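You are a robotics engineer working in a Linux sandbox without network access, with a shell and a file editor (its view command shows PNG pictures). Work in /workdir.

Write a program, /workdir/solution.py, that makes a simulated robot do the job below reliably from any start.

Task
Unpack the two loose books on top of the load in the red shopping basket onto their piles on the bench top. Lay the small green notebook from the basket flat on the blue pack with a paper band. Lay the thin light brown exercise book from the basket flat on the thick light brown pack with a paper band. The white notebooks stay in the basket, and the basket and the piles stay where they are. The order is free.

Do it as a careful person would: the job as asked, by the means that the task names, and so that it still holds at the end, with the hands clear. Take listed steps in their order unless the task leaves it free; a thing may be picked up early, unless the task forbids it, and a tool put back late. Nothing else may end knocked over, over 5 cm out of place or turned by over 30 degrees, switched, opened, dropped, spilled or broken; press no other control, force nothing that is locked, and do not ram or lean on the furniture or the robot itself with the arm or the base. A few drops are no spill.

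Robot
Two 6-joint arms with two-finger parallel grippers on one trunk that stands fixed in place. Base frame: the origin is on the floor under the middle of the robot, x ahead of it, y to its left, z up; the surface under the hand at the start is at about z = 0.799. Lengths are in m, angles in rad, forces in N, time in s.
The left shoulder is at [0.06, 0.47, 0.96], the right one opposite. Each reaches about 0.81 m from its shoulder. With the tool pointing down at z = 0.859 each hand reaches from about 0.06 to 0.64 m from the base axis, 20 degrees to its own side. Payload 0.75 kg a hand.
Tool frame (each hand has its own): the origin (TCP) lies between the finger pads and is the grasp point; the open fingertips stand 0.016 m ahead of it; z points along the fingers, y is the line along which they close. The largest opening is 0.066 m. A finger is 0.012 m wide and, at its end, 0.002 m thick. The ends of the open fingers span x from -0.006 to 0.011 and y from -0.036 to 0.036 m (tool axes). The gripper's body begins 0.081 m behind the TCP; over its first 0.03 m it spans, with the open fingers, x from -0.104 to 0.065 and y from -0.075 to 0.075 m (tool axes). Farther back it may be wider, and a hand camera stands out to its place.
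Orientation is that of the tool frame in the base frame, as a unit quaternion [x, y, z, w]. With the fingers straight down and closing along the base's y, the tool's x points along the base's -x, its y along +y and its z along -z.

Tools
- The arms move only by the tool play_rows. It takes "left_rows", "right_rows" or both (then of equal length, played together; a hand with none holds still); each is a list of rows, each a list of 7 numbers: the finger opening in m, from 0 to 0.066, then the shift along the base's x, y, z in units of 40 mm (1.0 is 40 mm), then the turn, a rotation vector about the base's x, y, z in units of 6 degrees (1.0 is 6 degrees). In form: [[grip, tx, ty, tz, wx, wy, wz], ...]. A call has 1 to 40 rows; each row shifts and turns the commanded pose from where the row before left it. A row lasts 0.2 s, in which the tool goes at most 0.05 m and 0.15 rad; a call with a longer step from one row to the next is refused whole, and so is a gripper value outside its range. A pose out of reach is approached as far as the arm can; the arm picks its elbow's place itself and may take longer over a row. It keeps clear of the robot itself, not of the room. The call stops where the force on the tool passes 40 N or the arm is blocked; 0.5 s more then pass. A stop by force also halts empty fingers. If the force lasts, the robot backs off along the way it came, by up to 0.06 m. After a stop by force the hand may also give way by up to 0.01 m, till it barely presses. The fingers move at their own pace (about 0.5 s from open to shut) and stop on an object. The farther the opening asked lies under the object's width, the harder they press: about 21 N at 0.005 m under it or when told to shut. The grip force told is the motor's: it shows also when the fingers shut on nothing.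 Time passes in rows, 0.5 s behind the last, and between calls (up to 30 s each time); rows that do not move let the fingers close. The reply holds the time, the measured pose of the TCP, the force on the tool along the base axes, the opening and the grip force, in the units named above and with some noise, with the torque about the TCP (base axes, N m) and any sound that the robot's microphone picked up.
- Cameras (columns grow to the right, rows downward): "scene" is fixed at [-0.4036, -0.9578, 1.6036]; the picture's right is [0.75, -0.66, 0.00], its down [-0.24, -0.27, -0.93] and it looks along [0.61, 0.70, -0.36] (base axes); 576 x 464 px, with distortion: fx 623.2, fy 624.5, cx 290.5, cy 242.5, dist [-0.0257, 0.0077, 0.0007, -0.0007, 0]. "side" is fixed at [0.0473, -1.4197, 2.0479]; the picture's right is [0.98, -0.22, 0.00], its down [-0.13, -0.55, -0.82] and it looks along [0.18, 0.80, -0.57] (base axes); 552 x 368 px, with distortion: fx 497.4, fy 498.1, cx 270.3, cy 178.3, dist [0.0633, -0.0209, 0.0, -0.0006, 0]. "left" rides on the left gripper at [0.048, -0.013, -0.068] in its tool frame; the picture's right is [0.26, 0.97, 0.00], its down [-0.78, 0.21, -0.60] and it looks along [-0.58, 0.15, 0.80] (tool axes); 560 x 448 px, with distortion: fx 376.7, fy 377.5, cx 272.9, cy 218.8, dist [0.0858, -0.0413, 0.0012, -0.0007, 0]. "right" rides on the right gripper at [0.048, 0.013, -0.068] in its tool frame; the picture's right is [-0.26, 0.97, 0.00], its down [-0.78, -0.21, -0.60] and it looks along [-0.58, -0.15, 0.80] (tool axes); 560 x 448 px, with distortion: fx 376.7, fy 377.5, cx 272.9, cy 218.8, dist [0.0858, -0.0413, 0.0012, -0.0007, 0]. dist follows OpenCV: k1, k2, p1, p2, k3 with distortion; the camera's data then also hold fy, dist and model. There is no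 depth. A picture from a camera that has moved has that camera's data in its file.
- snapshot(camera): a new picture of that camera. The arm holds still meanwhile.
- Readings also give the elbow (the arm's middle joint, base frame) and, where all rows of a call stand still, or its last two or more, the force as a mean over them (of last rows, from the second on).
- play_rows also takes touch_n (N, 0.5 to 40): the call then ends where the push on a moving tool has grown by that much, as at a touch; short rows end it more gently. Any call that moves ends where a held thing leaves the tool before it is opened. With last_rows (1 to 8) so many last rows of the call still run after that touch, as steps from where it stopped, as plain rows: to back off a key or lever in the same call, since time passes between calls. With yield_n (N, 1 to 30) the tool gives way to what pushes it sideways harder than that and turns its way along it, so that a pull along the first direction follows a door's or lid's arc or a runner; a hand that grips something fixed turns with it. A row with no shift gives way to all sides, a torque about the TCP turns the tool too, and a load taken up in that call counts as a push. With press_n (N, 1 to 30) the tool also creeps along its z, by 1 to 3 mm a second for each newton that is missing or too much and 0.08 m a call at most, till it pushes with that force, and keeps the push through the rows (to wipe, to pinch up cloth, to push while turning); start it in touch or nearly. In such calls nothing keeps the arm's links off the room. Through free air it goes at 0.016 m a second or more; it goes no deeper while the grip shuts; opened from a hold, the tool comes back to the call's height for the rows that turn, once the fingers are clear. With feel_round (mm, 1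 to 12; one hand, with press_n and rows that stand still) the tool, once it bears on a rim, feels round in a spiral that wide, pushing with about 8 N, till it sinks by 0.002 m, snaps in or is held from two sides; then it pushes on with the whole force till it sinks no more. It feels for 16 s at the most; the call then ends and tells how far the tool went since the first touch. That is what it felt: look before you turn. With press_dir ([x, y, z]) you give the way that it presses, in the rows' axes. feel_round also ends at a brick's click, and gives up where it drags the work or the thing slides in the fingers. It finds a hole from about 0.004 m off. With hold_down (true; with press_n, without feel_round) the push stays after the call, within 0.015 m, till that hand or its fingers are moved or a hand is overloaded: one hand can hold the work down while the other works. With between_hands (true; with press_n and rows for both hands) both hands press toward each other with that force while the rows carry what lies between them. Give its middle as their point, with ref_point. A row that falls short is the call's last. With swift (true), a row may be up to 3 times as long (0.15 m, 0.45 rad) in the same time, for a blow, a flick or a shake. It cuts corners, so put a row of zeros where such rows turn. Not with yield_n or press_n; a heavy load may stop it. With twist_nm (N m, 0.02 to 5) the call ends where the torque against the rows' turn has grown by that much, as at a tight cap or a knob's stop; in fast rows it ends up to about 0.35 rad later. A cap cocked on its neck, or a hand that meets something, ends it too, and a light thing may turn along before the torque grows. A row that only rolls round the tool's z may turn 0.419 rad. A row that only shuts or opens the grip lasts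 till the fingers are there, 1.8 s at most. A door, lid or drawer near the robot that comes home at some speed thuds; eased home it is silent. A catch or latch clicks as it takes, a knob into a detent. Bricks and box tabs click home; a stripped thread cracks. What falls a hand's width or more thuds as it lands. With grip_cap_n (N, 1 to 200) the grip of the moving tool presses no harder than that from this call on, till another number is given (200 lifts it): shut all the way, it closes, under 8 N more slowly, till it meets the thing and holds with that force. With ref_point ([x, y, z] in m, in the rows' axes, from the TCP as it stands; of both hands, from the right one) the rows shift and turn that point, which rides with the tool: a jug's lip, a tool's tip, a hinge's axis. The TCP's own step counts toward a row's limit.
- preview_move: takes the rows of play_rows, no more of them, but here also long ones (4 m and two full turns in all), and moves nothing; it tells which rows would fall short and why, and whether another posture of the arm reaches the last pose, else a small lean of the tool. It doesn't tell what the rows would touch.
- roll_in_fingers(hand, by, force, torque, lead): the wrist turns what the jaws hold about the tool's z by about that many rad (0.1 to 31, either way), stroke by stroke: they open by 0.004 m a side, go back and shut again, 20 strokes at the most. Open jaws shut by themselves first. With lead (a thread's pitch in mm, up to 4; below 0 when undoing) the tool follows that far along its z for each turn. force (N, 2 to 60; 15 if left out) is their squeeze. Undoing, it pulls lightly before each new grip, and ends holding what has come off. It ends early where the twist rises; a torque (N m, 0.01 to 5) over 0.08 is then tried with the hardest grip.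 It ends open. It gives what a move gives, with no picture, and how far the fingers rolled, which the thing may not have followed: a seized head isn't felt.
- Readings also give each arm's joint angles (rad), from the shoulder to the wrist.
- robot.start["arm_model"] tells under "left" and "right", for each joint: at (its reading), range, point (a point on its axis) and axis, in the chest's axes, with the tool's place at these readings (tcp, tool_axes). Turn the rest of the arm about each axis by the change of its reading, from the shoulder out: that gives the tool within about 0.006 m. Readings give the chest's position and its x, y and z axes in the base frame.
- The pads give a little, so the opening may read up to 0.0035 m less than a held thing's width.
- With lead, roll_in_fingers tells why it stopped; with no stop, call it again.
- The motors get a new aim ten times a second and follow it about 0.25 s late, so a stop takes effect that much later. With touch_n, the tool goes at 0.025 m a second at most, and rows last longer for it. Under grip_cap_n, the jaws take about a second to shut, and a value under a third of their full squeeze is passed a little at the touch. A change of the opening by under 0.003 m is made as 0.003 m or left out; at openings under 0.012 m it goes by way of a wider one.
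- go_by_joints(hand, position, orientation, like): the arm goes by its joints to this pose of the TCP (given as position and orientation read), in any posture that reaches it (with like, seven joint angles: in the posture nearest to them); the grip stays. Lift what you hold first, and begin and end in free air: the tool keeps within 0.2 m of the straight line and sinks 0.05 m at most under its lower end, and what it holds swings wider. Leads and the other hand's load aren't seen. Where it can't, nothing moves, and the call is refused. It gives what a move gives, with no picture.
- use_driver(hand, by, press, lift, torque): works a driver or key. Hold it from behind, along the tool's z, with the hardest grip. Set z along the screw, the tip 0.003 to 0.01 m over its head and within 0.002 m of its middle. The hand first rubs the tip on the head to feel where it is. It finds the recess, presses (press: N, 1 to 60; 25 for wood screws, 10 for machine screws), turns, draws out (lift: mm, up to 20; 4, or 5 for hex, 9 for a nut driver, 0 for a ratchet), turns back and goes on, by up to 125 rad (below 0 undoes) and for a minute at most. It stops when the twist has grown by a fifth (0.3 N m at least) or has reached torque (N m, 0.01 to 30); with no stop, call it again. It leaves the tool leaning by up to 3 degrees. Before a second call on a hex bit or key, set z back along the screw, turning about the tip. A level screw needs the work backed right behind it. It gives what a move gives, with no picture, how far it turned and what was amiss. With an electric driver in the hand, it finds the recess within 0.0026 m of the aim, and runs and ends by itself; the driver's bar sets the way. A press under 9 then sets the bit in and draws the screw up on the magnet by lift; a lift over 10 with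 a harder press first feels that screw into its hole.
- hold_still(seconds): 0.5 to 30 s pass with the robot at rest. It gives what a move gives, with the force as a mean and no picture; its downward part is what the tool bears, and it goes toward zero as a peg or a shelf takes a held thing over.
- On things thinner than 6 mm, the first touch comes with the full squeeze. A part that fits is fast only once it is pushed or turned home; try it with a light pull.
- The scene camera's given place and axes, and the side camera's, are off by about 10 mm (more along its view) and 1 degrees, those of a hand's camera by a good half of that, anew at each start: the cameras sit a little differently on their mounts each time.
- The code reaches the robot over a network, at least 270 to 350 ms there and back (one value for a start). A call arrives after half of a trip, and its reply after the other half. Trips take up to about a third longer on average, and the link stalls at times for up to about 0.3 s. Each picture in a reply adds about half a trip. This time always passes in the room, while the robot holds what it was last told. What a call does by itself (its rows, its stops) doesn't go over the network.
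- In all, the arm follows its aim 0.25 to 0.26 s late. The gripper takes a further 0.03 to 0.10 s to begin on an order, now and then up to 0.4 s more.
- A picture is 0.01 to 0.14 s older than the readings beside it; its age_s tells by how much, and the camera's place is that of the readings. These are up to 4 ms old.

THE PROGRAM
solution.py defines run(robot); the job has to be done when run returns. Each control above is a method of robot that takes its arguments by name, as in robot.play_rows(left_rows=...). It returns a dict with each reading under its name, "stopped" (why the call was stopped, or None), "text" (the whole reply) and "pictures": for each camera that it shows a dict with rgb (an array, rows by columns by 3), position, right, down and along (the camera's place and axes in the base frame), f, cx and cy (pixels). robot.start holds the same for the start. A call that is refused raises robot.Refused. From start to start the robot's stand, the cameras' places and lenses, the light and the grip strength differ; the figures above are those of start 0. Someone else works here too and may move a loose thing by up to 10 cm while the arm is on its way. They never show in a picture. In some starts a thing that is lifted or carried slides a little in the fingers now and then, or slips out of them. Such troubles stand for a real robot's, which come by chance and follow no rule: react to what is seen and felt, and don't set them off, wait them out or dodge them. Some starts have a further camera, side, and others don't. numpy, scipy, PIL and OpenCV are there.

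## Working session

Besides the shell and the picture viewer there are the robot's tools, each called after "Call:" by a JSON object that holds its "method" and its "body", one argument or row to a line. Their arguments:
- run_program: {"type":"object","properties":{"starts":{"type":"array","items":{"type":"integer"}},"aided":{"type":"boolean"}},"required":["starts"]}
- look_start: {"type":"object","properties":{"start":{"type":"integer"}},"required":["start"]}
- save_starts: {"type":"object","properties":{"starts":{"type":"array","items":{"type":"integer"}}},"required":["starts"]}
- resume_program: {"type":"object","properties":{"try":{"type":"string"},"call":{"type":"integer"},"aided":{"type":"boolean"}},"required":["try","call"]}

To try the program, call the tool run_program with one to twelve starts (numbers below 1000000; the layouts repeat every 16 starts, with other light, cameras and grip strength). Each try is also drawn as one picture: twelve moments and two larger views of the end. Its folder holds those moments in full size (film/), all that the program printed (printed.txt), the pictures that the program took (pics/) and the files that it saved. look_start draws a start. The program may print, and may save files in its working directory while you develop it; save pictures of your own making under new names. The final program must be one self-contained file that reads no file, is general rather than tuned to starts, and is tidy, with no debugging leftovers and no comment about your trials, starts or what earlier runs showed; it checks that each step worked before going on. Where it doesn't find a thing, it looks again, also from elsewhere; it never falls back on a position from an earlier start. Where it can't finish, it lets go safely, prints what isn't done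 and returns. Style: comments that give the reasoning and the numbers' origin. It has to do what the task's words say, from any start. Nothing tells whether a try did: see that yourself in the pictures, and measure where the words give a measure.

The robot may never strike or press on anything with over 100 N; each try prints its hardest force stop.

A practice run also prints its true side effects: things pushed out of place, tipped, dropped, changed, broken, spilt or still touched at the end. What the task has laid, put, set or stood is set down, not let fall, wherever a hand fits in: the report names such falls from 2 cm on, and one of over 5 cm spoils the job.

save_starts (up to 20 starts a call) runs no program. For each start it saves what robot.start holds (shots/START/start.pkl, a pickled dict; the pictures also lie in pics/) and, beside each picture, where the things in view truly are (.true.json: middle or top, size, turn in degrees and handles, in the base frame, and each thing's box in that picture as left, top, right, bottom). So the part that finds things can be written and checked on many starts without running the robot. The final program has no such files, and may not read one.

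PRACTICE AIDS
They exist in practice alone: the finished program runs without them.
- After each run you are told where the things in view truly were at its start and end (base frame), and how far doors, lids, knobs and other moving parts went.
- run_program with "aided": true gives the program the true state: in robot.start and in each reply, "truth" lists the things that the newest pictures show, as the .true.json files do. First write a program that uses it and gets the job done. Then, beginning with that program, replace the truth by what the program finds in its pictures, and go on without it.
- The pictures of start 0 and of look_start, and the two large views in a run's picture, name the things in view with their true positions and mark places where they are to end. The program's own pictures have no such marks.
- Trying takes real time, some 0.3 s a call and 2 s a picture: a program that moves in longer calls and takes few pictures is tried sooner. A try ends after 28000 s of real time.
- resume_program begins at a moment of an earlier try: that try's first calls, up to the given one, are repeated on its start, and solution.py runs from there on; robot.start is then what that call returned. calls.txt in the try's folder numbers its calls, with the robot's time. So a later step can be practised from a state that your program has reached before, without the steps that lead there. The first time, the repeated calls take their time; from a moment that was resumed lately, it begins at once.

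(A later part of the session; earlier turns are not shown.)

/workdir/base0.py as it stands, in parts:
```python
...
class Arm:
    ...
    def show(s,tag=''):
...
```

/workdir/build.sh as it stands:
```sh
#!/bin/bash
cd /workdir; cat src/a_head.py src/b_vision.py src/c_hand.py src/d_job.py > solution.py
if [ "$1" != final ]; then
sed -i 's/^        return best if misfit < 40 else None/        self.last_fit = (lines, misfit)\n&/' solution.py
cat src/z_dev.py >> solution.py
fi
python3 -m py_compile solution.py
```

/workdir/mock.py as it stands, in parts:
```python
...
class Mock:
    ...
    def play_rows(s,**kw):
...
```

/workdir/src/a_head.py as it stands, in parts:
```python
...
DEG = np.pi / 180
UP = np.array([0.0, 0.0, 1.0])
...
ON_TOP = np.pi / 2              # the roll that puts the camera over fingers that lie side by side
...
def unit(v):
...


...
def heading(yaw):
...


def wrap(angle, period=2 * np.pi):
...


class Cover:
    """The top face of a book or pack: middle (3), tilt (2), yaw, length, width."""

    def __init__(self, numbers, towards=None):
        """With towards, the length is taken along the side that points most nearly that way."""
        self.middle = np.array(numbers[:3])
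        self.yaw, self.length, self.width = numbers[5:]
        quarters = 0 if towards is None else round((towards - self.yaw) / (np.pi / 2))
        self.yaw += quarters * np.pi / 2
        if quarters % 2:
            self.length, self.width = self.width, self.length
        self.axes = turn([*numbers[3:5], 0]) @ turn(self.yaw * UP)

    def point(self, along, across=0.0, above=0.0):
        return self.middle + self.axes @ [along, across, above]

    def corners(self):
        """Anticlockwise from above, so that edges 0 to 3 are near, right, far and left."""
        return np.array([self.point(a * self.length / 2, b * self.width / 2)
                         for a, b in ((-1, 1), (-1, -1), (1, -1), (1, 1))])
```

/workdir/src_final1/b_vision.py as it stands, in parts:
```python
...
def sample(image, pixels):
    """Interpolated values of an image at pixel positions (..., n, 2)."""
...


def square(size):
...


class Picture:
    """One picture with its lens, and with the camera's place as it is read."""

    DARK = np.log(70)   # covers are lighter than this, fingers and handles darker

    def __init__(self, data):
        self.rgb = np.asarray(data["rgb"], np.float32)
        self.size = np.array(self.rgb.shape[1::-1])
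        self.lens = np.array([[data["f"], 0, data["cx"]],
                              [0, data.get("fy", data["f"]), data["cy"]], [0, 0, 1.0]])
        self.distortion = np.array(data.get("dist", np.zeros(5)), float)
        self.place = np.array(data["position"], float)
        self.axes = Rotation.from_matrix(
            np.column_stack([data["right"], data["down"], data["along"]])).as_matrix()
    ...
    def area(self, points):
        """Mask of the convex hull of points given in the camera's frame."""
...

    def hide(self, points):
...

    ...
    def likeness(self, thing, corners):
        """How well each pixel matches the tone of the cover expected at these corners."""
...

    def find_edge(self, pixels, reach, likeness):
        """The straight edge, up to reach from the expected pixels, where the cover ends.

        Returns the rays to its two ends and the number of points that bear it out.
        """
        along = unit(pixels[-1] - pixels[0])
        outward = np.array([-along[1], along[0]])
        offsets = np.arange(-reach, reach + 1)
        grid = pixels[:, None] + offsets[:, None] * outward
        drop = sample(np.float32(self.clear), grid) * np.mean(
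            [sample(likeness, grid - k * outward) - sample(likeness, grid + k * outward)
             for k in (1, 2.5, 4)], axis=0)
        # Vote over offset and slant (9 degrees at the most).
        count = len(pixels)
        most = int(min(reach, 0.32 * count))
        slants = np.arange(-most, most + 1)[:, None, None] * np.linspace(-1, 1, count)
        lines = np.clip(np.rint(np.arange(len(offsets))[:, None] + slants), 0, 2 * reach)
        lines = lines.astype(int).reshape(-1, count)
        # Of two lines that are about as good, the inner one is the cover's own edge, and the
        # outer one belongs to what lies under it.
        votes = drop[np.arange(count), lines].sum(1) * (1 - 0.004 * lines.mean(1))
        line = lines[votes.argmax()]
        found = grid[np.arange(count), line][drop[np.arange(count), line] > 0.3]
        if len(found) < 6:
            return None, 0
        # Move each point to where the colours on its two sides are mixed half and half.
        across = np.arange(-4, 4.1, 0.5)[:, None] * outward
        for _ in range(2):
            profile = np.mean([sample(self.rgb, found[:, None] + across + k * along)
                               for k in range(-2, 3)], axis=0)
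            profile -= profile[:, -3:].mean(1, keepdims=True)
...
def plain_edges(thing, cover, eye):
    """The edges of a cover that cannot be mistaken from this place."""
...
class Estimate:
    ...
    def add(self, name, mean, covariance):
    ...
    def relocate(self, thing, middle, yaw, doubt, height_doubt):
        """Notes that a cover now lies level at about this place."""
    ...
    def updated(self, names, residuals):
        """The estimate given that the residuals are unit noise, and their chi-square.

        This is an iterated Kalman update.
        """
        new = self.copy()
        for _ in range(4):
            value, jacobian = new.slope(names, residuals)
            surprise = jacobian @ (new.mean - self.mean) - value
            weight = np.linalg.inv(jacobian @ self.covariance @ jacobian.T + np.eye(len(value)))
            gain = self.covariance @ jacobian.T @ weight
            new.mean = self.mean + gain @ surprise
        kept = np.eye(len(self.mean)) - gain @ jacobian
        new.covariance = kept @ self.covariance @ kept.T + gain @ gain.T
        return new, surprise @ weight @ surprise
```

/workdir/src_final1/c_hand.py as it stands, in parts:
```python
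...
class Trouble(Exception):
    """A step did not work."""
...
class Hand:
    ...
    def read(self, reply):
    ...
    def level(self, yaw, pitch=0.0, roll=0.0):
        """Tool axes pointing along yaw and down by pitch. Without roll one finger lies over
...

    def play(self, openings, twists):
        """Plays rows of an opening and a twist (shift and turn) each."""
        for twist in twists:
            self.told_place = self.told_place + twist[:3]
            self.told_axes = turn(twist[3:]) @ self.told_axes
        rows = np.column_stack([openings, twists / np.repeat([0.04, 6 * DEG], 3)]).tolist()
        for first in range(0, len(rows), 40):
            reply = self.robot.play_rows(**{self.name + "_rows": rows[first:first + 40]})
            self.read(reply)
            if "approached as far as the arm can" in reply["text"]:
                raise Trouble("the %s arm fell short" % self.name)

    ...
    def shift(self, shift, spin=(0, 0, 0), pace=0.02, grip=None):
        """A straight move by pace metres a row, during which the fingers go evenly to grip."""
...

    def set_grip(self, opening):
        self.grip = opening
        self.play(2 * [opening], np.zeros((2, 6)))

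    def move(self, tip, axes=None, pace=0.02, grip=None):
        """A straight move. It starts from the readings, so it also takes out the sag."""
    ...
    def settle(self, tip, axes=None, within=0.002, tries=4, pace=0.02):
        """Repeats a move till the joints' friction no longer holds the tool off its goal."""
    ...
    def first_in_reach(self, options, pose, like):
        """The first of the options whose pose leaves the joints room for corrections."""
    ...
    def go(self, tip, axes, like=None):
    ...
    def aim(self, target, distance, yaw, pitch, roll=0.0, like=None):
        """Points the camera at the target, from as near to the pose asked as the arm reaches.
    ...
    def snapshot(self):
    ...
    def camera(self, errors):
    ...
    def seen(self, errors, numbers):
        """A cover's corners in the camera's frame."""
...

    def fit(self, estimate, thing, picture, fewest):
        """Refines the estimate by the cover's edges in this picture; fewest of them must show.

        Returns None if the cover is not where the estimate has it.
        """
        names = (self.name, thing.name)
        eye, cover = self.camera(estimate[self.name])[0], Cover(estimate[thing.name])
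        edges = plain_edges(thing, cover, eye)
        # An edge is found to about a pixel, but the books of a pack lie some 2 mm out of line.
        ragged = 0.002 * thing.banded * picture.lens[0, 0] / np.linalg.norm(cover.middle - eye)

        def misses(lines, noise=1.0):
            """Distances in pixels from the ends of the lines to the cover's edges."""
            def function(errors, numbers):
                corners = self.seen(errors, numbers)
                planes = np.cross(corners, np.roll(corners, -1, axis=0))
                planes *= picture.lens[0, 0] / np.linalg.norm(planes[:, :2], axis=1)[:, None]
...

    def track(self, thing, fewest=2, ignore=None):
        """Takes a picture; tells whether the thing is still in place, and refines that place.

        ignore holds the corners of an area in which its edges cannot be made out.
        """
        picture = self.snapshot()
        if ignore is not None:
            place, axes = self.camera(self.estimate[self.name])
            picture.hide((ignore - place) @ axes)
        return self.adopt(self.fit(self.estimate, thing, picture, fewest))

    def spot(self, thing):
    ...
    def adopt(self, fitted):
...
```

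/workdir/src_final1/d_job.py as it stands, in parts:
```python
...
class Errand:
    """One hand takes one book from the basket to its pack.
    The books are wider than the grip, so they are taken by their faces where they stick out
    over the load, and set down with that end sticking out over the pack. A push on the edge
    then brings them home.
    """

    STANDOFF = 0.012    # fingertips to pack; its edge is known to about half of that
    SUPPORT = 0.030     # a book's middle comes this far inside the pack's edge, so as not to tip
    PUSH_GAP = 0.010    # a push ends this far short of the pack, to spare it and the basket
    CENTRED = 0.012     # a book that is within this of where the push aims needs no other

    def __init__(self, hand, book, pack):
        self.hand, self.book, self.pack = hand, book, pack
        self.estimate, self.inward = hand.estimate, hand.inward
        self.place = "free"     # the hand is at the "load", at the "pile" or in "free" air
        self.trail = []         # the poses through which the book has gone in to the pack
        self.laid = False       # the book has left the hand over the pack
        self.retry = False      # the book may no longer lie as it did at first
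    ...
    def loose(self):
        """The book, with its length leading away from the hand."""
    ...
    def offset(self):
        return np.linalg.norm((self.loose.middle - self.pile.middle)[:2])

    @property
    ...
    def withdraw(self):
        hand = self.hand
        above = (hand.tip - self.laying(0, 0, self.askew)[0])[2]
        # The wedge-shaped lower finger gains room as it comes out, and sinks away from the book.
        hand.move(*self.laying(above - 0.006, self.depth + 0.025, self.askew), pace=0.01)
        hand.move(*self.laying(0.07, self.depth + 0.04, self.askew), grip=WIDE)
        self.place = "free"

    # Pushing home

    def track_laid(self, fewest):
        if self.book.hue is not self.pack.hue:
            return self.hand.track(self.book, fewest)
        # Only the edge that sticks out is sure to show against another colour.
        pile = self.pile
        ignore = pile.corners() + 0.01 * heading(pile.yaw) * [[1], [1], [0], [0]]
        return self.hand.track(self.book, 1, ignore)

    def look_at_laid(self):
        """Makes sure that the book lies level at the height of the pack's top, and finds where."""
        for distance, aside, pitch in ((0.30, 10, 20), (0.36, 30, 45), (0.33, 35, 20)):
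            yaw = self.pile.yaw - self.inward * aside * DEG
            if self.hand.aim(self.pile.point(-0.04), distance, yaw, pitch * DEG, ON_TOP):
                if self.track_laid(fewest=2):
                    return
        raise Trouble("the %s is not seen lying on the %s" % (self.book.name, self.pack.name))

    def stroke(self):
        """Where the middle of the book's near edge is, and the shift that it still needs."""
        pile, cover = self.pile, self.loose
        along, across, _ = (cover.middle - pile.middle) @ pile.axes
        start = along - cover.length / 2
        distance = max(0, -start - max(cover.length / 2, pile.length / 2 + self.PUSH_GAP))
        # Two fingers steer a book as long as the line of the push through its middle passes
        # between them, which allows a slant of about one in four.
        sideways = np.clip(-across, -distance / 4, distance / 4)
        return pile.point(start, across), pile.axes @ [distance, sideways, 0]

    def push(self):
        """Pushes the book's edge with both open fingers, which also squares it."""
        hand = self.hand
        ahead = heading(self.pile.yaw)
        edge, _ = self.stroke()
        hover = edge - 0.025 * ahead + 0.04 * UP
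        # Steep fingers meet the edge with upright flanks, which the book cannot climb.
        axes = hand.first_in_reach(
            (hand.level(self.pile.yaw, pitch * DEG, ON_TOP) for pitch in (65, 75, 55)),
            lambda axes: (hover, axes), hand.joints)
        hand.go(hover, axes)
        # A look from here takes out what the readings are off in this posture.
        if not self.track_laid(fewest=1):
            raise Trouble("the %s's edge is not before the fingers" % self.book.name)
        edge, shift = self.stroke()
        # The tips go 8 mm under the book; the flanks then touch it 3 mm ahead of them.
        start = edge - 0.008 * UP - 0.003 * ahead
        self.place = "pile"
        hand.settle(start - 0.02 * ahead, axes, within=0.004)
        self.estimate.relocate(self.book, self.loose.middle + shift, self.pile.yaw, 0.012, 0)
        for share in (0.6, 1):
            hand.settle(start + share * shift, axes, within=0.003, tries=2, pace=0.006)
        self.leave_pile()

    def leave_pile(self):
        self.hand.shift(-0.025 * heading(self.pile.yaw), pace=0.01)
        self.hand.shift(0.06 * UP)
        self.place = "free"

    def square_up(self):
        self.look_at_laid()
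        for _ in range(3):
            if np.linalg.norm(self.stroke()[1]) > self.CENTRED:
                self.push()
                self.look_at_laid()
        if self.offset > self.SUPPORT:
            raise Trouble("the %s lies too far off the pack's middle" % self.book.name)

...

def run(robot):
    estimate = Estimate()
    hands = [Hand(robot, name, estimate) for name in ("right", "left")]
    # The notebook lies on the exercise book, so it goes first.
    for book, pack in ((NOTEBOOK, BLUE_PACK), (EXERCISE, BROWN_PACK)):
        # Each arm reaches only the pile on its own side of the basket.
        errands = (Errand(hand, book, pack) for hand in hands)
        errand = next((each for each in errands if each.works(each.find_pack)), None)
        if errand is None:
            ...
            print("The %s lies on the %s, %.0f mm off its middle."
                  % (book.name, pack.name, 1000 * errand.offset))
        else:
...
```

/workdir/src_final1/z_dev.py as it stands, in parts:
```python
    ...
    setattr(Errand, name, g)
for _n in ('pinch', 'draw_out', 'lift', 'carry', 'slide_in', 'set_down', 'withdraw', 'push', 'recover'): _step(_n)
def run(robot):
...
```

```bash
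cd /workdir && cat replay.py; cat src/z_fault.py; python3 - <<'E'
def sub(p, *pairs):
    s=open(p).read()
    for old,new in pairs:
        assert s.count(old)==1,(p,old)
        s=s.replace(old,new)
    open(p,'w').write(s)

sub('src/b_vision.py',
('''    def find_edge(self, pixels, reach, likeness):
''','''    def drop(self, pixels, outward, likeness):
        """By how much the likeness falls off outward at these pixels."""
        return sample(np.float32(self.clear), pixels) * np.mean(
            [sample(likeness, pixels - k * outward) - sample(likeness, pixels + k * outward)
             for k in (1, 2.5, 4)], axis=0)

    def edge_shift(self, start, end, likeness):
        """By what share of its length an edge lies farther along its own line than expected."""
        pixels = self.pixels(start + np.linspace(-0.5, 1.5, 201)[:, None] * (end - start))
        along = unit(pixels[150] - pixels[50])
        drop = self.drop(pixels, np.array([-along[1], along[0]]), likeness)
        # Hidden stretches count neither for nor against; of equal shifts the least is taken.
        votes = np.clip(drop / self.EDGE - 1, -1, 1) * sample(self.clear, pixels)
        shifts = np.linspace(-0.5, 0.5, 101)
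        return shifts[(np.convolve(votes, np.ones(101), "valid") - 10 * np.abs(shifts)).argmax()]

    def find_edge(self, pixels, reach, likeness):
'''),
('''        drop = sample(np.float32(self.clear), grid) * np.mean(
            [sample(likeness, grid - k * outward) - sample(likeness, grid + k * outward)
             for k in (1, 2.5, 4)], axis=0)
''','''        drop = self.drop(grid, outward, likeness)
'''),
('''line] > 0.3]''','''line] > self.EDGE]'''),
('''fingers and handles darker
''','''fingers and handles darker
    EDGE = 0.3          # the likeness (0 to 1) drops by more at an edge, and by less through grain
'''))

sub('src/c_hand.py',
('''    def play(self, openings, twists):''','''    def play(self, openings, twists, **options):'''),
('''            reply = self.robot.play_rows(**{self.name + "_rows": rows[first:first + 40]})
''','''            options[self.name + "_rows"] = rows[first:first + 40]
            reply = self.robot.play_rows(**options)
'''),
('''    def set_grip(self, opening):''','''    def wipe(self, shift, force):
        """Sinks onto what lies just under the fingertips, and moves while it presses on that."""
        count = int(np.linalg.norm(shift) / 0.005) + 1
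        # Eight rows at rest let the tool sink by 2 cm, and the force build up.
        twists = np.zeros((8 + count, 6))
        twists[8:, :3] = shift / count
        self.play(len(twists) * [self.grip], twists, press_n=force, press_dir=[0, 0, -1])
        # The press has moved the command by an unknown amount.
        self.told_place, self.told_axes = self.read_place, self.read_axes

    def set_grip(self, opening):'''),
('''    def fit(self, estimate, thing, picture, fewest):
        """Refines the estimate by the cover's edges in this picture; fewest of them must show.
''','''    def fit(self, estimate, thing, picture, fewest, edges=None):
        """Refines the estimate by the cover's edges in this picture; fewest of them must show.
'''),
('''        edges = plain_edges(thing, cover, eye)
''','''        edges = edges or plain_edges(thing, cover, eye)
'''),
('''    def track(self, thing, fewest=2, ignore=None):
        """Takes a picture; tells whether the thing is still in place, and refines that place.

        ignore holds the corners of an area in which its edges cannot be made out.
        """
        picture = self.snapshot()
        if ignore is not None:
            place, axes = self.camera(self.estimate[self.name])
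            picture.hide((ignore - place) @ axes)
        return self.adopt(self.fit(self.estimate, thing, picture, fewest))
''','''    def track(self, thing, fewest=2, edges=None):
        """Takes a picture; tells whether the thing is still in place, and refines that place."""
        return self.adopt(self.fit(self.estimate, thing, self.snapshot(), fewest, edges))

    def track_end(self, thing):
        """The same by the near edge alone, whose two ends tell where the thing lies sideways."""
        picture = self.snapshot()
        if not self.adopt(self.fit(self.estimate, thing, picture, 1, [NEAR])):
            return False
        cover = Cover(self.estimate[thing.name])
        corners = self.seen(self.estimate[self.name], self.estimate[thing.name])
        right = cover.width * picture.edge_shift(*corners[:2], picture.likeness(thing, corners))
        self.estimate.relocate(thing, cover.point(0, -right), cover.yaw, 0.002, 0)
        return True
'''))

sub('src/a_head.py',
('''class Cover:''','''NEAR = 0    # the number of a cover's near edge


class Cover:'''))

s=open('src/d_job.py').read()
a=s.index('    def track_laid(self, fewest):'); b=s.index('    def stroke(self):')
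s=s[:a]+'''    def look_at_laid(self):
        """Makes sure that the book lies level at the height of the pack's top, and finds where."""
        hand = self.hand
        # On a pack of its own colour, only the end that sticks out shows for sure.
        distinct = self.book.hue is not self.pack.hue
        for distance, aside, pitch in ((0.30, 10, 20), (0.36, 30, 45), (0.33, 35, 20)):
            yaw = self.pile.yaw - self.inward * aside * DEG
            if hand.aim(self.pile.point(-0.04), distance, yaw, pitch * DEG, ON_TOP):
                if (distinct and hand.track(self.book)) or hand.track_end(self.book):
                    return
        raise Trouble("the %s is not seen lying on the %s" % (self.book.name, self.pack.name))

    def hover(self, tip):
        """Goes there with steep fingers, whose upright flanks a book cannot climb."""
        hand = self.hand
        axes = hand.first_in_reach(
            (hand.level(self.pile.yaw, pitch * DEG, ON_TOP) for pitch in (65, 75, 55)),
            lambda axes: (tip, axes), hand.joints)
        hand.go(tip, axes)
        return axes

'''+s[b:]
open('src/d_job.py','w').write(s)
sub('src/d_job.py',
('''        hover = edge - 0.025 * ahead + 0.04 * UP
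        # Steep fingers meet the edge with upright flanks, which the book cannot climb.
        axes = hand.first_in_reach(
            (hand.level(self.pile.yaw, pitch * DEG, ON_TOP) for pitch in (65, 75, 55)),
            lambda axes: (hover, axes), hand.joints)
        hand.go(hover, axes)
''','''        axes = self.hover(edge - 0.025 * ahead + 0.04 * UP)
'''),
('''if not self.track_laid(fewest=1):''','''if not hand.track(self.book, 1, [NEAR]):'''),
('''        along, across, _ = (cover.middle - pile.middle) @ pile.axes
''','''        along, across = self.offset
'''),
('''        return np.linalg.norm((self.loose.middle - self.pile.middle)[:2])
''','''        """From the pack's middle to the book's, along the pack and across it."""
        return ((self.loose.middle - self.pile.middle) @ self.pile.axes)[:2]
'''),
('''    def leave_pile(self):
        self.hand.shift(-0.025 * heading(self.pile.yaw), pace=0.01)
''','''    def slide_across(self):
        """Moves the book sideways with two fingertips on its cover."""
        hand, pile, across = self.hand, self.pile, self.offset[1]
        # Halfway between the two middles both fingers bear on book and pack, and 4.5 cm in from
        # the pack's end the camera is still clear of the basket's handle.
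        spot = pile.point(0.045 - pile.length / 2, across / 2, self.book.thick)
        axes = self.hover(spot - 0.07 * heading(pile.yaw) + 0.05 * UP)
        self.place = "pile"
        hand.move(spot + 0.03 * UP, axes)
        hand.settle(spot + 0.01 * UP, axes, within=0.004, pace=0.008)
        # Four times a book's weight is enough for the fingers to hold better than paper on paper.
        hand.wipe(-across * heading(pile.yaw + np.pi / 2), force=6)
        hand.shift(0.04 * UP, pace=0.01)
        self.leave_pile()

    def leave_pile(self):
        """Backs out from under the basket's rim and handle, and rises."""
        pile = self.pile
        inside = (self.hand.tip - pile.point(-pile.length / 2)) @ heading(pile.yaw)
        self.hand.shift(-(max(inside, 0) + 0.025) * heading(pile.yaw), pace=0.01)
'''),
('''        for _ in range(3):
            if np.linalg.norm(self.stroke()[1]) > self.CENTRED:
                self.push()
                self.look_at_laid()
        if self.offset > self.SUPPORT:
''','''        for _ in range(4):
            if np.linalg.norm(self.stroke()[1]) > self.CENTRED:
                self.push()
            elif abs(self.offset[1]) > self.CENTRED:
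                self.slide_across()
            else:
                break
            self.look_at_laid()
        if np.linalg.norm(self.offset) > self.SUPPORT:
'''),
('''a book that is within this of where the push aims needs no other''','''a book within this of where it should lie is left alone'''),
('''1000 * errand.offset))''','''1000 * np.linalg.norm(errand.offset)))'''),
('''    # Pushing home
''','''    # Centring
'''))
sub('src/z_dev.py', ("'push', 'recover')", "'push', 'slide_across', 'recover')"),
("def run(robot):\n    np.set", '''_look = Errand.look_at_laid
def _look2(s):
    _look(s); print('   OFFSET', s.book.name[:5], (s.offset * 1000).round(), 'yaw %.0f' % (wrap(s.loose.yaw - s.pile.yaw) / DEG))
Errand.look_at_laid = _look2
def run(robot):
    np.set'''))
E
bash build.sh; awk 'length>100' src/[a-d]*.py
```

```text
# replays a log against the current source (call order must match)
import sys,os; from lg import *
L=load(sys.argv[1]); g={}
exec(''.join(open('src/'+f).read() for f in ('a_head.py','b_vision.py','c_hand.py','d_job.py','z_dev.py')),g)
class Rb:
    class Refused(Exception): pass
    start=L[0][2]; i=0
    def __getattr__(s,n):
        def call(**kw):
            if n=='snapshot':
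                s.i+=1
                while not (L[s.i][0]==n and L[s.i][1]==kw): s.i+=1
            elif L[s.i+1][0]=='snapshot':
                j=s.i
                while L[j][0]=='snapshot': j-=1
                return dict(L[j][2])
            else: s.i+=1
            if 'refused' in L[s.i][2]: raise s.Refused(L[s.i][2]['refused'])
            return L[s.i][2]
        return call
os.system('rm -rf v/replay; mkdir -p v/replay'); os.chdir('v/replay'); g['run'](Rb())

# ---- forced faults
_n = {}
def _count(k): _n[k] = _n.get(k, 0) + 1; return _n[k]
_confirm = Errand.confirm
def _c(s):
    if s.book is NOTEBOOK and _count('c') == 3: raise Trouble('FORCED confirm')
    return _confirm(s)
Errand.confirm = _c
_ch = Errand.check_hold
def _h(s):
    if s.book is NOTEBOOK and s.place == 'pile' and _count('h') == 4: raise Trouble('FORCED at pile')
    return _ch(s)
Errand.check_hold = _h
_li = Errand.lift
def _l(s):
    _li(s)
    if s.book is EXERCISE and _count('l') == 1:
        print('FORCED drop'); s.hand.set_grip(WIDE); s.hand.set_grip(WIDE); s.hand.set_grip(0); s.check_hold()
Errand.lift = _l
_lp = Errand.leave_pile
def _p(s):
    if s.book is EXERCISE and _count('p') == 1: raise Trouble('FORCED push')
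    return _lp(s)
Errand.leave_pile = _p
```

```bash
cd /workdir && cat > sub.py <<'E'
def sub(p, *pairs):
    s=open(p).read()
    for old,new in pairs:
        assert s.count(old)==1,(p,old)
        s=s.replace(old,new)
    open(p,'w').write(s)
E
python3 - <<'E'
from sub import sub
s=open('src/d_job.py').read()
a=s.index('    def slide_across(self):'); b=s.index('    def leave_pile(self):')
s=s[:a]+'''    def slide_across(self):
        """Moves the book sideways, and turns it straight, with two fingertips on its cover."""
        hand, pile, cover, across = self.hand, self.pile, self.loose, self.offset[1]
        # Halfway between the two middles both fingers bear on book and pack, and 3.5 cm short of
        # them the camera is still clear of the basket's handle.
        spot = pile.point(-0.035, across / 2, self.book.thick)
        axes = self.hover(pile.point(-pile.length / 2 - 0.025, across / 2, 0.06))
        self.place = "pile"
        hand.move(spot + 0.03 * UP, axes)
        hand.settle(spot + 0.01 * UP, axes, within=0.004, pace=0.008)
        shift = -across * heading(pile.yaw + np.pi / 2)
        self.estimate.relocate(self.book, cover.middle + shift, pile.yaw, 0.012, 0)
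        # A few times a book's weight of about 2 N lets the pads outhold paper on paper.
        hand.wipe(shift, wrap(pile.yaw - cover.yaw) * UP, force=6)
        hand.shift(0.04 * UP, pace=0.01)
        self.leave_pile()

'''+s[b:]
open('src/d_job.py','w').write(s)
sub('src/c_hand.py',('def wipe(self, shift, force):','def wipe(self, shift, spin, force):'),
('''        count = int(np.linalg.norm(shift) / 0.005) + 1
''','''        count = int(max(np.linalg.norm(shift) / 0.005, np.linalg.norm(spin) / 0.1)) + 1
'''),
('''        twists = np.zeros((8 + count, 6))
        twists[8:, :3] = shift / count
''','''        twists = np.array(8 * [np.zeros(6)] + count * [np.append(shift, spin) / count])
'''))
E
bash build.sh; cat lg.py | head -20
for r in runs/015_* runs/016_* runs/018_*; do n=$(basename $r); python3 replay.py $n >/dev/null 2>&1; echo "== $n $(grep -E 'OFFSET|FAIL|Trouble|Error' v/replay/out.txt | tr -s ' ' | sed 's/OFFSET//' | tr '\n' ';' | cut -c1-220)"; done
```

```text
import pickle, cv2, numpy as np
def load(run):
    L=pickle.load(open(f'runs/{run}/log.pkl','rb'))
    for _,_,r in L:
        for p in r.get('pictures',{}).values():
            a=np.asarray(p['rgb'])
            if a.ndim<3: p['rgb']=cv2.imdecode(a,1)
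    return L
def lib():
    g={}
    exec(''.join(open('src/'+f).read() for f in ('a_head.py','b_vision.py','c_hand.py','d_job.py')),g)
    return g
== 015_start100   green [-68. 4.] yaw 4;Trouble: the right hand is held up.;  green [-8. -1.] yaw -0;  exerc [-39. -5.] yaw -6;Trouble: the left hand is held up.;  exerc [2. 0.] yaw -1;
== 015_start101   green [-70. -5.] yaw 1;Trouble: the right hand is held up.;  green [-7. -5.] yaw 1;  exerc [-40. 7.] yaw -1;Trouble: the left hand is held up.;  exerc [0. 5.] yaw -0;
== 015_start102   green [-68. -8.] yaw 1;Trouble: the right hand is held up.;  green [-7. -9.] yaw -0;  exerc [-44. 1.] yaw -1;  exerc [1. 0.] yaw 0;
== 015_start103   green [-71. -4.] yaw -0;Trouble: the right hand is held up.;  green [-7. -2.] yaw 1;  exerc [-45. 4.] yaw 0;  exerc [3. 6.] yaw 0;
== 015_start104   green [-68. -5.] yaw -1;Trouble: the right hand is held up.;  green [-8. -3.] yaw 0;  exerc [-40. 0.] yaw -4;  exerc [2. 6.] yaw 1;
== 015_start105   green [-75. -6.] yaw -1;Trouble: the right hand is held up.;  green [-11. -6.] yaw -0;  exerc [-36. 1.] yaw -0;Trouble: the left hand is held up.;  exerc [1. 0.] yaw 0;
== 015_start106   green [-65. -17.] yaw -3;Trouble: the right hand is held up.;  green [ -6. -15.] yaw -0;Trouble: the right hand is held up.;IndexError: list index out of range;
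== 015_start107   green [-73. -10.] yaw -3;Trouble: the right hand is held up.;  green [-6. -6.] yaw -0;  exerc [-45. 8.] yaw 2;Trouble: the left hand is held up.;  exerc [-0. 4.] yaw 0;
== 015_start108   green [-75. -3.] yaw 0;Trouble: the right hand is held up.;  green [-7. -2.] yaw 0;  exerc [-45. 5.] yaw -0;Trouble: the left hand is held up.;  exerc [1. 6.] yaw -1;
== 015_start109   green [-75. 5.] yaw 4;Trouble: the right hand is held up.;  green [-6. 0.] yaw 0;  exerc [-43. 13.] yaw 3;Trouble: the left hand is held up.; #129 fit l exerc FAIL e chi -1 539 388 917 yaw -92.1 180x175 ;IndexError: li
== 015_start110   green [-63. 0.] yaw 1;  green [-5. 1.] yaw 1;  exerc [-38. 2.] yaw -2;  exerc [0. 2.] yaw -0;
== 015_start111   green [-75. -1.] yaw -0;Trouble: the right hand is held up.;  green [-11. -2.] yaw -1;  exerc [-35. 3.] yaw 4;Trouble: the left hand is held up.; #125 fit l exerc FAIL e chi -1 482 358 914 yaw -88.6 173x169 ;IndexError
== 016_start112   green [-69. -2.] yaw 2;  green [-8. -2.] yaw 0;  exerc [-41. 10.] yaw 0;  exerc [2. 5.] yaw -0;
== 016_start113   green [-70. -12.] yaw -2;  green [-8. -4.] yaw -0;  exerc [-41. 1.] yaw -0;  exerc [2. 0.] yaw -0;
== 016_start114   green [-72. -5.] yaw 0;  green [-9. -2.] yaw 0;  exerc [-43. 1.] yaw -0;  exerc [1. 0.] yaw 0;
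== 016_start115   green [-74. 1.] yaw 2;  green [-8. 2.] yaw 0;  exerc [-38. -3.] yaw -4;  exerc [1. 4.] yaw 0;
== 016_start122   green [-72. -9.] yaw -2;  green [-8. -2.] yaw 0;  exerc [-39. -6.] yaw -6;  exerc [1. 4.] yaw -1;
== 016_start127   green [-69. 6.] yaw 3;  green [-9. -0.] yaw 0;  exerc [-45. -0.] yaw -3;  exerc [0. 2.] yaw 0;
== 016_start130   green [-74. -3.] yaw 0;  green [-9. -2.] yaw -0;  exerc [-45. 2.] yaw -1;  exerc [1. 0.] yaw -0;
== 016_start138   green [-72. -1.] yaw 0;  green [-9. -0.] yaw 0;  exerc [-42. 9.] yaw 2;  exerc [0. 3.] yaw 0;
== 016_start143   green [-70. -2.] yaw -0;  green [-7. -2.] yaw -0;  exerc [-43. 5.] yaw 0;  exerc [-1. 3.] yaw 0;
== 018_start202   green [-72. -1.] yaw 0;  green [-9. 2.] yaw 0;  exerc [-43. 1.] yaw -0;  exerc [1. 0.] yaw -0;
== 018_start205   green [-66. -2.] yaw 0;  green [-8. -2.] yaw -1;  exerc [-44. 2.] yaw -0;  exerc [-1. 2.] yaw -0;
```

```bash
cd /workdir && cat > src/z_fault2.py <<'E'

# ---- forced sideways displacement
_pu = Errand.push; _done = set()
def _p(s):
    _pu(s)
    if s.book.name in _done: return
    _done.add(s.book.name)
    h, pile = s.hand, s.pile
    rng = np.random.default_rng(int(abs(pile.middle[0]) * 1e6))
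    d = rng.choice([-1, 1]) * rng.uniform(0.025, 0.055); a = rng.uniform(-10, 10) * DEG
    spot = pile.point(-0.035, -d / 2, s.book.thick)
    axes = s.hover(pile.point(-pile.length / 2 - 0.025, -d / 2, 0.06))
    h.move(spot + 0.03 * UP, axes); h.settle(spot + 0.01 * UP, axes, within=0.004, pace=0.008)
    h.wipe(d * heading(pile.yaw + np.pi / 2), a * UP, 6); h.shift(0.04 * UP, pace=0.01); s.leave_pile()
    print('FORCED %.0f mm %.0f deg' % (d * 1000, a / DEG))
Errand.push = _p
E
bash build.sh; cat src/z_fault2.py >> solution.py
```

```text
(no output)
```

Call:
{"method": "run_program", "body": {
  "starts": [208,210,200,999998]
}}

```text
start 208: the program ran to its end; ended at 269 s after 151 calls; force stops 0; side effects: none; picture: runs/031_start208/film.png
truly, at the start (base frame, m): small plain notebook middle [0.442, -0.024, 1.189], turned -90.0 degrees; small notebook pack of six middle [0.411, -0.334, 0.924], turned 0.0 degrees; exercise book middle [0.462, -0.023, 1.182], turned -90.0 degrees; exercise book pack of six middle [0.41, 0.296, 0.899], turned -90.0 degrees; notebook pack of five middle [0.431, -0.334, 0.887], turned -90.0 degrees; bench basket pull handle middle [0.53, 0.264, 1.025], turned to -0.0 degrees (shut 0.0, open 140.0); bench basket rear handle middle [0.531, -0.199, 1.161], turned to -0.0 degrees (shut 0.0, open 92.0); notebook pack of five middle [0.431, -0.334, 0.852], turned -90.0 degrees; notebook pack of four middle [0.43, 0.316, 0.859], turned 0.0 degrees; notebook pack of four middle [0.43, 0.366, 0.819], turned 0.0 degrees; bench basket front handle middle [0.53, 0.163, 1.161], turned to -0.0 degrees (shut 0.0, open 92.0); notebook pack of five middle [0.431, -0.334, 0.817], turned -90.0 degrees;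 bench basket rear left wheel middle [0.383, -0.197, 0.83], turned to -0.0 degrees (shut 0.0, open 360.0)
truly, at the end (base frame, m): small plain notebook middle [0.421, -0.336, 0.949], turned -2.0 degrees; small notebook pack of six middle [0.411, -0.333, 0.924], turned 0.0 degrees; exercise book middle [0.417, 0.286, 0.922], turned 175.0 degrees; exercise book pack of six middle [0.41, 0.296, 0.899], turned -90.0 degrees; bench basket rear handle middle [0.531, -0.199, 1.161], turned to -0.0 degrees (shut 0.0, open 92.0); bench basket pull handle middle [0.53, 0.264, 1.025], turned to -0.0 degrees (shut 0.0, open 140.0); bench basket front handle middle [0.53, 0.163, 1.161], turned to -0.0 degrees (shut 0.0, open 92.0); notebook pack of five middle [0.431, -0.333, 0.887], turned -90.0 degrees; notebook pack of four middle [0.43, 0.316, 0.859], turned 0.0 degrees; notebook pack of five middle [0.431, -0.333, 0.852], turned -90.0 degrees
truly, parts that move: bench basket pull handle turns from 0 (shut) to 140 (open) degrees: -0 at the start, -0 to -0 on the way, -0 at the end; bench basket rear handle turns from 0 (shut) to 92 (open) degrees: -0 at the start, -0 to -0 on the way, -0 at the end; bench basket front handle turns from 0 (shut) to 92 (open) degrees: -0 at the start, -0 to -0 on the way, -0 at the end; bench basket rear left wheel turns from 0 (shut) to 360 (open) degrees: -0 at the start, -0.1 to -0 on the way, -0.1 at the end; white grid notebook cover turns from 0 (shut) to 180 (open) degrees: -0 at the start, -0 to -0 on the way, -0 at the end; bench basket rear right wheel turns from 0 (shut) to 360 (open) degrees: -0 at the start, -0.1 to -0 on the way, -0.1 at the end; bench basket front left wheel turns from 0 (shut) to 360 (open) degrees: -0.1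 at the start, -0.1 to -0.1 on the way, -0.1 at the end; bench basket front right wheel turns from 0 (shut) to 360 (open) degrees: -0.1 at the start, -0.1 to -0.1 on the way, -0.1 at the end

start 210: the program ran to its end; ended at 265 s after 149 calls; force stops 0; side effects: none; picture: runs/031_start210/film.png
truly, at the start (base frame, m): small plain notebook middle [0.533, 0.015, 1.185], turned -97.0 degrees; small notebook pack of six middle [0.465, -0.289, 0.92], turned -7.0 degrees; exercise book middle [0.553, 0.012, 1.178], turned -97.0 degrees; exercise book pack of six middle [0.538, 0.336, 0.895], turned -97.0 degrees; notebook pack of five middle [0.485, -0.292, 0.883], turned -97.0 degrees; notebook pack of five middle [0.485, -0.292, 0.848], turned -97.0 degrees; notebook pack of four middle [0.561, 0.354, 0.855], turned -7.0 degrees; bench basket pull handle middle [0.654, 0.29, 1.021], turned to -0.0 degrees (shut 0.0, open 140.0); bench basket rear handle middle [0.6, -0.17, 1.157], turned to -0.0 degrees (shut 0.0, open 92.0); notebook pack of five middle [0.485, -0.292, 0.813], turned -97.0 degrees; notebook pack of four middle [0.567, 0.403, 0.815], turned -7.0 degrees; bench basket front handle middle [0.642, 0.189, 1.157], turned to -0.0 degrees (shut 0.0, open 92.0)
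truly, at the end (base frame, m): small plain notebook middle [0.471, -0.292, 0.945], turned -9.0 degrees; small notebook pack of six middle [0.465, -0.289, 0.92], turned -7.0 degrees; exercise book middle [0.581, 0.329, 0.918], turned 177.0 degrees; exercise book pack of six middle [0.539, 0.336, 0.895], turned -97.0 degrees; bench basket rear handle middle [0.6, -0.17, 1.157], turned to -0.0 degrees (shut 0.0, open 92.0); bench basket front handle middle [0.642, 0.189, 1.157], turned to -0.0 degrees (shut 0.0, open 92.0); bench basket pull handle middle [0.654, 0.29, 1.021], turned to -0.0 degrees (shut 0.0, open 140.0); notebook pack of five middle [0.485, -0.292, 0.883], turned -97.0 degrees
truly, parts that move: bench basket pull handle turns from 0 (shut) to 140 (open) degrees: -0 at the start, -0 to -0 on the way, -0 at the end; bench basket rear handle turns from 0 (shut) to 92 (open) degrees: -0 at the start, -0 to -0 on the way, -0 at the end; bench basket front handle turns from 0 (shut) to 92 (open) degrees: -0 at the start, -0 to -0 on the way, -0 at the end; bench basket rear left wheel turns from 0 (shut) to 360 (open) degrees: -0 at the start, -0 to -0 on the way, -0 at the end; white grid notebook cover turns from 0 (shut) to 180 (open) degrees: -0 at the start, -0 to -0 on the way, -0 at the end; white ruled notebook cover turns from 0 (shut) to 180 (open) degrees: -0 at the start, -0 to -0 on the way, -0 at the end; bench basket rear right wheel turns from 0 (shut) to 360 (open) degrees: -0 at the start, -0 to -0 on the way, -0 at the end; bench basket front left wheel turns from 0 (shut) to 360 (open) degrees: -0 at the start, -0 to -0 on the way, -0 at the end

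start 200: the program ran to its end; ended at 280 s after 156 calls; force stops 0; side effects: none; picture: runs/031_start200/film.png
truly, at the start (base frame, m): small plain notebook middle [0.543, 0.012, 1.181], turned -86.0 degrees; small notebook pack of six middle [0.543, -0.304, 0.916], turned 4.0 degrees; exercise book middle [0.572, 0.009, 1.174], turned -86.0 degrees; exercise book pack of six middle [0.496, 0.324, 0.891], turned -86.0 degrees; bench basket pull handle middle [0.618, 0.3, 1.016], turned to -0.0 degrees (shut 0.0, open 140.0); notebook pack of four middle [0.515, 0.345, 0.851], turned 4.0 degrees; notebook pack of four middle [0.511, 0.395, 0.811], turned 4.0 degrees; notebook pack of five middle [0.562, -0.303, 0.878], turned -86.0 degrees; bench basket front handle middle [0.626, 0.199, 1.153], turned to -0.0 degrees (shut 0.0, open 92.0); notebook pack of five middle [0.562, -0.303, 0.843], turned -86.0 degrees
truly, at the end (base frame, m): small plain notebook middle [0.554, -0.314, 0.941], turned -6.0 degrees; small notebook pack of six middle [0.543, -0.304, 0.916], turned 4.0 degrees; exercise book middle [0.507, 0.322, 0.914], turned -175.0 degrees; exercise book pack of six middle [0.497, 0.324, 0.891], turned -86.0 degrees; bench basket pull handle middle [0.618, 0.3, 1.016], turned to -0.0 degrees (shut 0.0, open 140.0); bench basket front handle middle [0.626, 0.199, 1.153], turned to -0.0 degrees (shut 0.0, open 92.0)
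truly, parts that move: bench basket pull handle turns from 0 (shut) to 140 (open) degrees: -0 at the start, -0 to -0 on the way, -0 at the end; bench basket front handle turns from 0 (shut) to 92 (open) degrees: -0 at the start, -0 to -0 on the way, -0 at the end; bench basket rear handle turns from 0 (shut) to 92 (open) degrees: -0 at the start, -0 to -0 on the way, -0 at the end; white grid notebook cover turns from 0 (shut) to 180 (open) degrees: -0 at the start, -0 to -0 on the way, -0 at the end; bench basket rear right wheel turns from 0 (shut) to 360 (open) degrees: -0 at the start, -0.1 to -0 on the way, -0.1 at the end; white ruled notebook cover turns from 0 (shut) to 180 (open) degrees: -0 at the start, -0 to -0 on the way, -0 at the end; bench basket front left wheel turns from 0 (shut) to 360 (open) degrees: -0.1 at the start, -0.1 to -0.1 on the way, -0.1 at the end; bench basket front right wheel turns from 0 (shut) to 360 (open) degrees: -0.1 at the start, -0.1 to -0.1 on the way, -0.1 at the end

start 999998: the program ran to its end; ended at 268 s after 152 calls; force stops 0; side effects: none; picture: runs/031_start999998/film.png
truly, at the start (base frame, m): small plain notebook middle [0.509, -0.011, 1.193], turned -95.0 degrees; small notebook pack of six middle [0.455, -0.327, 0.927], turned -5.0 degrees; exercise book middle [0.535, -0.023, 1.185], turned -95.0 degrees; exercise book pack of six middle [0.512, 0.3, 0.902], turned -95.0 degrees; notebook pack of five middle [0.475, -0.329, 0.89], turned -95.0 degrees; notebook pack of five middle [0.475, -0.329, 0.855], turned -95.0 degrees; bench basket rear handle middle [0.587, -0.205, 1.164], turned to -0.0 degrees (shut 0.0, open 92.0); notebook pack of five middle [0.475, -0.329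, 0.82], turned -95.0 degrees; notebook pack of four middle [0.534, 0.318, 0.862], turned -5.0 degrees; bench basket pull handle middle [0.629, 0.257, 1.028], turned to -0.0 degrees (shut 0.0, open 140.0); notebook pack of four middle [0.538, 0.368, 0.822], turned -5.0 degrees; bench basket front handle middle [0.62, 0.156, 1.164], turned to -0.0 degrees (shut 0.0, open 92.0); bench basket rear left wheel middle [0.44, -0.188, 0.833], turned to -0.0 degrees (shut 0.0, open 360.0)
truly, at the end (base frame, m): small plain notebook middle [0.449, -0.331, 0.952], turned -3.0 degrees; small notebook pack of six middle [0.455, -0.327, 0.927], turned -5.0 degrees; exercise book middle [0.512, 0.292, 0.925], turned 173.0 degrees; exercise book pack of six middle [0.512, 0.3, 0.902], turned -95.0 degrees; bench basket rear handle middle [0.587, -0.205, 1.164], turned to -0.0 degrees (shut 0.0, open 92.0); notebook pack of five middle [0.475, -0.329, 0.89], turned -95.0 degrees; bench basket pull handle middle [0.629, 0.257, 1.028], turned to -0.0 degrees (shut 0.0, open 140.0); bench basket front handle middle [0.62, 0.156, 1.164], turned to -0.0 degrees (shut 0.0, open 92.0)
truly, parts that move: bench basket rear handle turns from 0 (shut) to 92 (open) degrees: -0 at the start, -0 to -0 on the way, -0 at the end; bench basket pull handle turns from 0 (shut) to 140 (open) degrees: -0 at the start, -0 to -0 on the way, -0 at the end; bench basket front handle turns from 0 (shut) to 92 (open) degrees: -0 at the start, -0 to -0 on the way, -0 at the end; bench basket rear left wheel turns from 0 (shut) to 360 (open) degrees: -0 at the start, -0 to -0 on the way, 0 at the end; white grid notebook cover turns from 0 (shut) to 180 (open) degrees: -0 at the start, -0 to -0 on the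 way, -0 at the end; white ruled notebook cover turns from 0 (shut) to 180 (open) degrees: -0 at the start, -0 to -0 on the way, -0 at the end; bench basket rear right wheel turns from 0 (shut) to 360 (open) degrees: 0 at the start, 0 to 0 on the way, 0 at the end; bench basket front left wheel turns from 0 (shut) to 360 (open) degrees: 0 at the start, 0 to 0 on the way, 0 at the end
```

```bash
cd /workdir && for r in runs/031_*; do echo "== $r"; grep -E 'OFFSET|FAIL|Trouble|Error|FORCED|STOP|refused' $r/out.txt | tr -s ' ' | cut -c1-150; done
```

```text
== runs/031_start200
 #38 refused it found no way there; nothing moved
 OFFSET green [-73. -4.] yaw -0
FORCED -44 mm -0 deg
 #68 fit r green FAIL e chi -1 552 -316 947 yaw 93.8 210x150 
 OFFSET green [ -0. -43.] yaw 1
 OFFSET green [-10. -11.] yaw -9
 #117 refused it found no way there; nothing moved
 OFFSET exerc [-44. 7.] yaw -0
FORCED 48 mm 2 deg
 OFFSET exerc [ 5. 46.] yaw 1
 OFFSET exerc [5. 0.] yaw 1
== runs/031_start208
 #36 refused it found no way there; nothing moved
 OFFSET green [-73. 2.] yaw 4
FORCED -35 mm -7 deg
 OFFSET green [ -3. -31.] yaw 2
 OFFSET green [-5. -8.] yaw -2
 #111 refused it found no way there; nothing moved
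 OFFSET exerc [-42. 3.] yaw -3
FORCED 30 mm -10 deg
 OFFSET exerc [ 7. 24.] yaw -6
 OFFSET exerc [10. 9.] yaw -4
== runs/031_start210
 #41 refused it found no way there; nothing moved
 OFFSET green [-74. -1.] yaw 1
FORCED -45 mm 2 deg
 #71 fit r green FAIL e chi -1 470 -303 948 yaw 83.0 210x151 
 OFFSET green [ 0. -42.] yaw 1
 OFFSET green [-0. -6.] yaw -2
 #119 refused it found no way there; nothing moved
 OFFSET exerc [-44. -0.] yaw -0
FORCED 40 mm 9 deg
 OFFSET exerc [5. 6.] yaw 2
== runs/031_start999998
 #36 refused it found no way there; nothing moved
 #37 refused it found no way there; nothing moved
 OFFSET green [-67. -9.] yaw -2
FORCED 27 mm 2 deg
 OFFSET green [-5. 18.] yaw 1
 OFFSET green [-3. 4.] yaw 1
 #86 fit l brown FAIL e chi -1 515 304 919 yaw -6.1 208x149 
 #113 refused it found no way there; nothing moved
 OFFSET exerc [-41. 6.] yaw -1
FORCED -34 mm -2 deg
 OFFSET exerc [ 3. -30.] yaw -1
 OFFSET exerc [6. 2.] yaw -2
```

```bash
cd /workdir && python3 - <<'E'
import cv2,numpy as np,glob
fs=[sorted(glob.glob('runs/031_start210/fit_*.png'))[-1]]+sorted(glob.glob('runs/031_start200/fit_*.png'))[-2:]
print(fs)
cv2.imwrite('m.png',np.hstack([cv2.imread(f) for f in fs]))
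E
```

```text
['runs/031_start210/fit_148.png', 'runs/031_start200/fit_146.png', 'runs/031_start200/fit_155.png']
```

View /workdir/m.png

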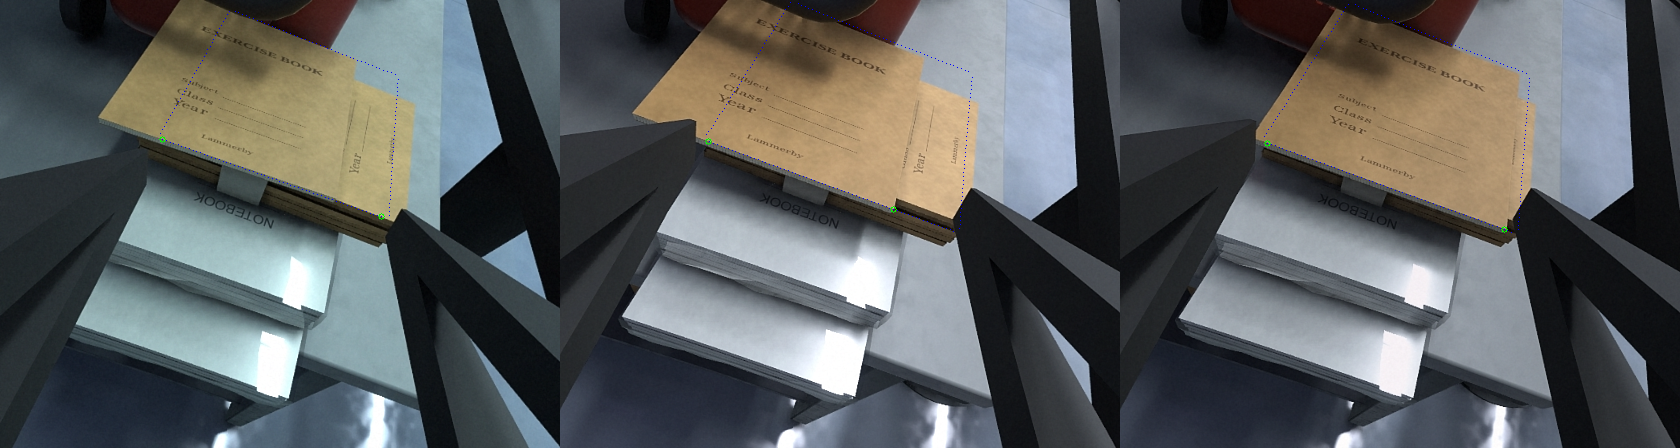

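```bash
cd /workdir && python3 - <<'E'
from sub import sub
sub('src/b_vision.py',
('''    def edge_shift(self, start, end, likeness):
        """By what share of its length an edge lies farther along its own line than expected."""
''','''    def edge_shift(self, start, end, likeness, beneath):
        """By what share of its length an edge lies farther along its own line than expected.

        Where the line meets the cover beneath, given by its corners, a drop proves nothing.
        """
'''),
('''        # Hidden stretches count neither for nor against; of equal shifts the least is taken.
        votes = np.clip(drop / self.EDGE - 1, -1, 1) * sample(self.clear, pixels)
''','''        telling = sample(1 - cv2.dilate(self.area(beneath), square(13)), pixels)
        # Hidden stretches count neither for nor against; of equal shifts the least is taken.
        votes = np.clip(drop / self.EDGE - 1, -1, telling) * sample(self.clear, pixels)
'''))
sub('src/c_hand.py',
('''    def track_end(self, thing):
        """The same by the near edge alone, whose two ends tell where the thing lies sideways."""
        picture = self.snapshot()
        if not self.adopt(self.fit(self.estimate, thing, picture, 1, [NEAR])):
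            return False
        cover = Cover(self.estimate[thing.name])
        corners = self.seen(self.estimate[self.name], self.estimate[thing.name])
        right = cover.width * picture.edge_shift(*corners[:2], picture.likeness(thing, corners))
        self.estimate.relocate(thing, cover.point(0, -right), cover.yaw, 0.002, 0)
        return True
''','''    def track_end(self, book, pack):
        """Tracks a book on a pack by its near edge alone, whose ends tell its place sideways."""
        estimate, picture = self.estimate, self.snapshot()
        if not self.adopt(self.fit(estimate, book, picture, 1, [NEAR])):
            return False
        corners, beneath = (self.seen(estimate[self.name], estimate[each.name])
                            for each in (book, pack))
        share = picture.edge_shift(*corners[:2], picture.likeness(book, corners), beneath)
        cover = Cover(estimate[book.name])
        estimate.relocate(book, cover.point(0, -share * cover.width), cover.yaw, 0.002, 0)
        return True
'''))
sub('src/d_job.py',
('''        hand = self.hand
        # On a pack of its own colour, only the end that sticks out shows for sure.
        distinct = self.book.hue is not self.pack.hue
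''','''        hand = self.hand
        # On a pack of its own colour, only the end that sticks out shows for sure.
        distinct = self.book.hue is not self.pack.hue
        target = self.pile.point(-0.04 if distinct else -self.pile.length / 2 - self.PUSH_GAP)
'''),
('''hand.aim(self.pile.point(-0.04), distance''','''hand.aim(target, distance'''),
('''hand.track_end(self.book):''','''hand.track_end(self.book, self.pack):'''))
E
for r in runs/016_* runs/018_*; do n=$(basename $r); python3 replay.py $n >/dev/null 2>&1; echo "== $n $(grep -E 'OFFSET ex|FAIL|Trouble|Error' v/replay/out.txt | tr -s ' ' | sed 's/OFFSET//' | tr '\n' ';' | cut -c1-220)"; done
bash build.sh; cat src/z_fault2.py >> solution.py
```

```text
== 016_start112   exerc [-41. 10.] yaw 0;  exerc [2. 5.] yaw -0;
== 016_start113   exerc [-41. 1.] yaw -0;  exerc [2. 0.] yaw -0;
== 016_start114   exerc [-43. 1.] yaw -0;  exerc [1. 0.] yaw 0;
== 016_start115   exerc [-38. -3.] yaw -4;  exerc [1. 4.] yaw 0;
== 016_start122   exerc [-39. -6.] yaw -6;  exerc [1. 4.] yaw -1;
== 016_start127   exerc [-45. -0.] yaw -3;  exerc [0. 2.] yaw 0;
== 016_start130   exerc [-45. 2.] yaw -1;  exerc [1. 0.] yaw -0;
== 016_start138   exerc [-42. 9.] yaw 2;  exerc [0. 3.] yaw 0;
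== 016_start143   exerc [-43. 5.] yaw 0;  exerc [-1. 3.] yaw 0;
== 018_start202   exerc [-43. 1.] yaw -0;  exerc [1. 0.] yaw -0;
== 018_start205   exerc [-44. 2.] yaw -0;  exerc [-1. 2.] yaw -0;
```

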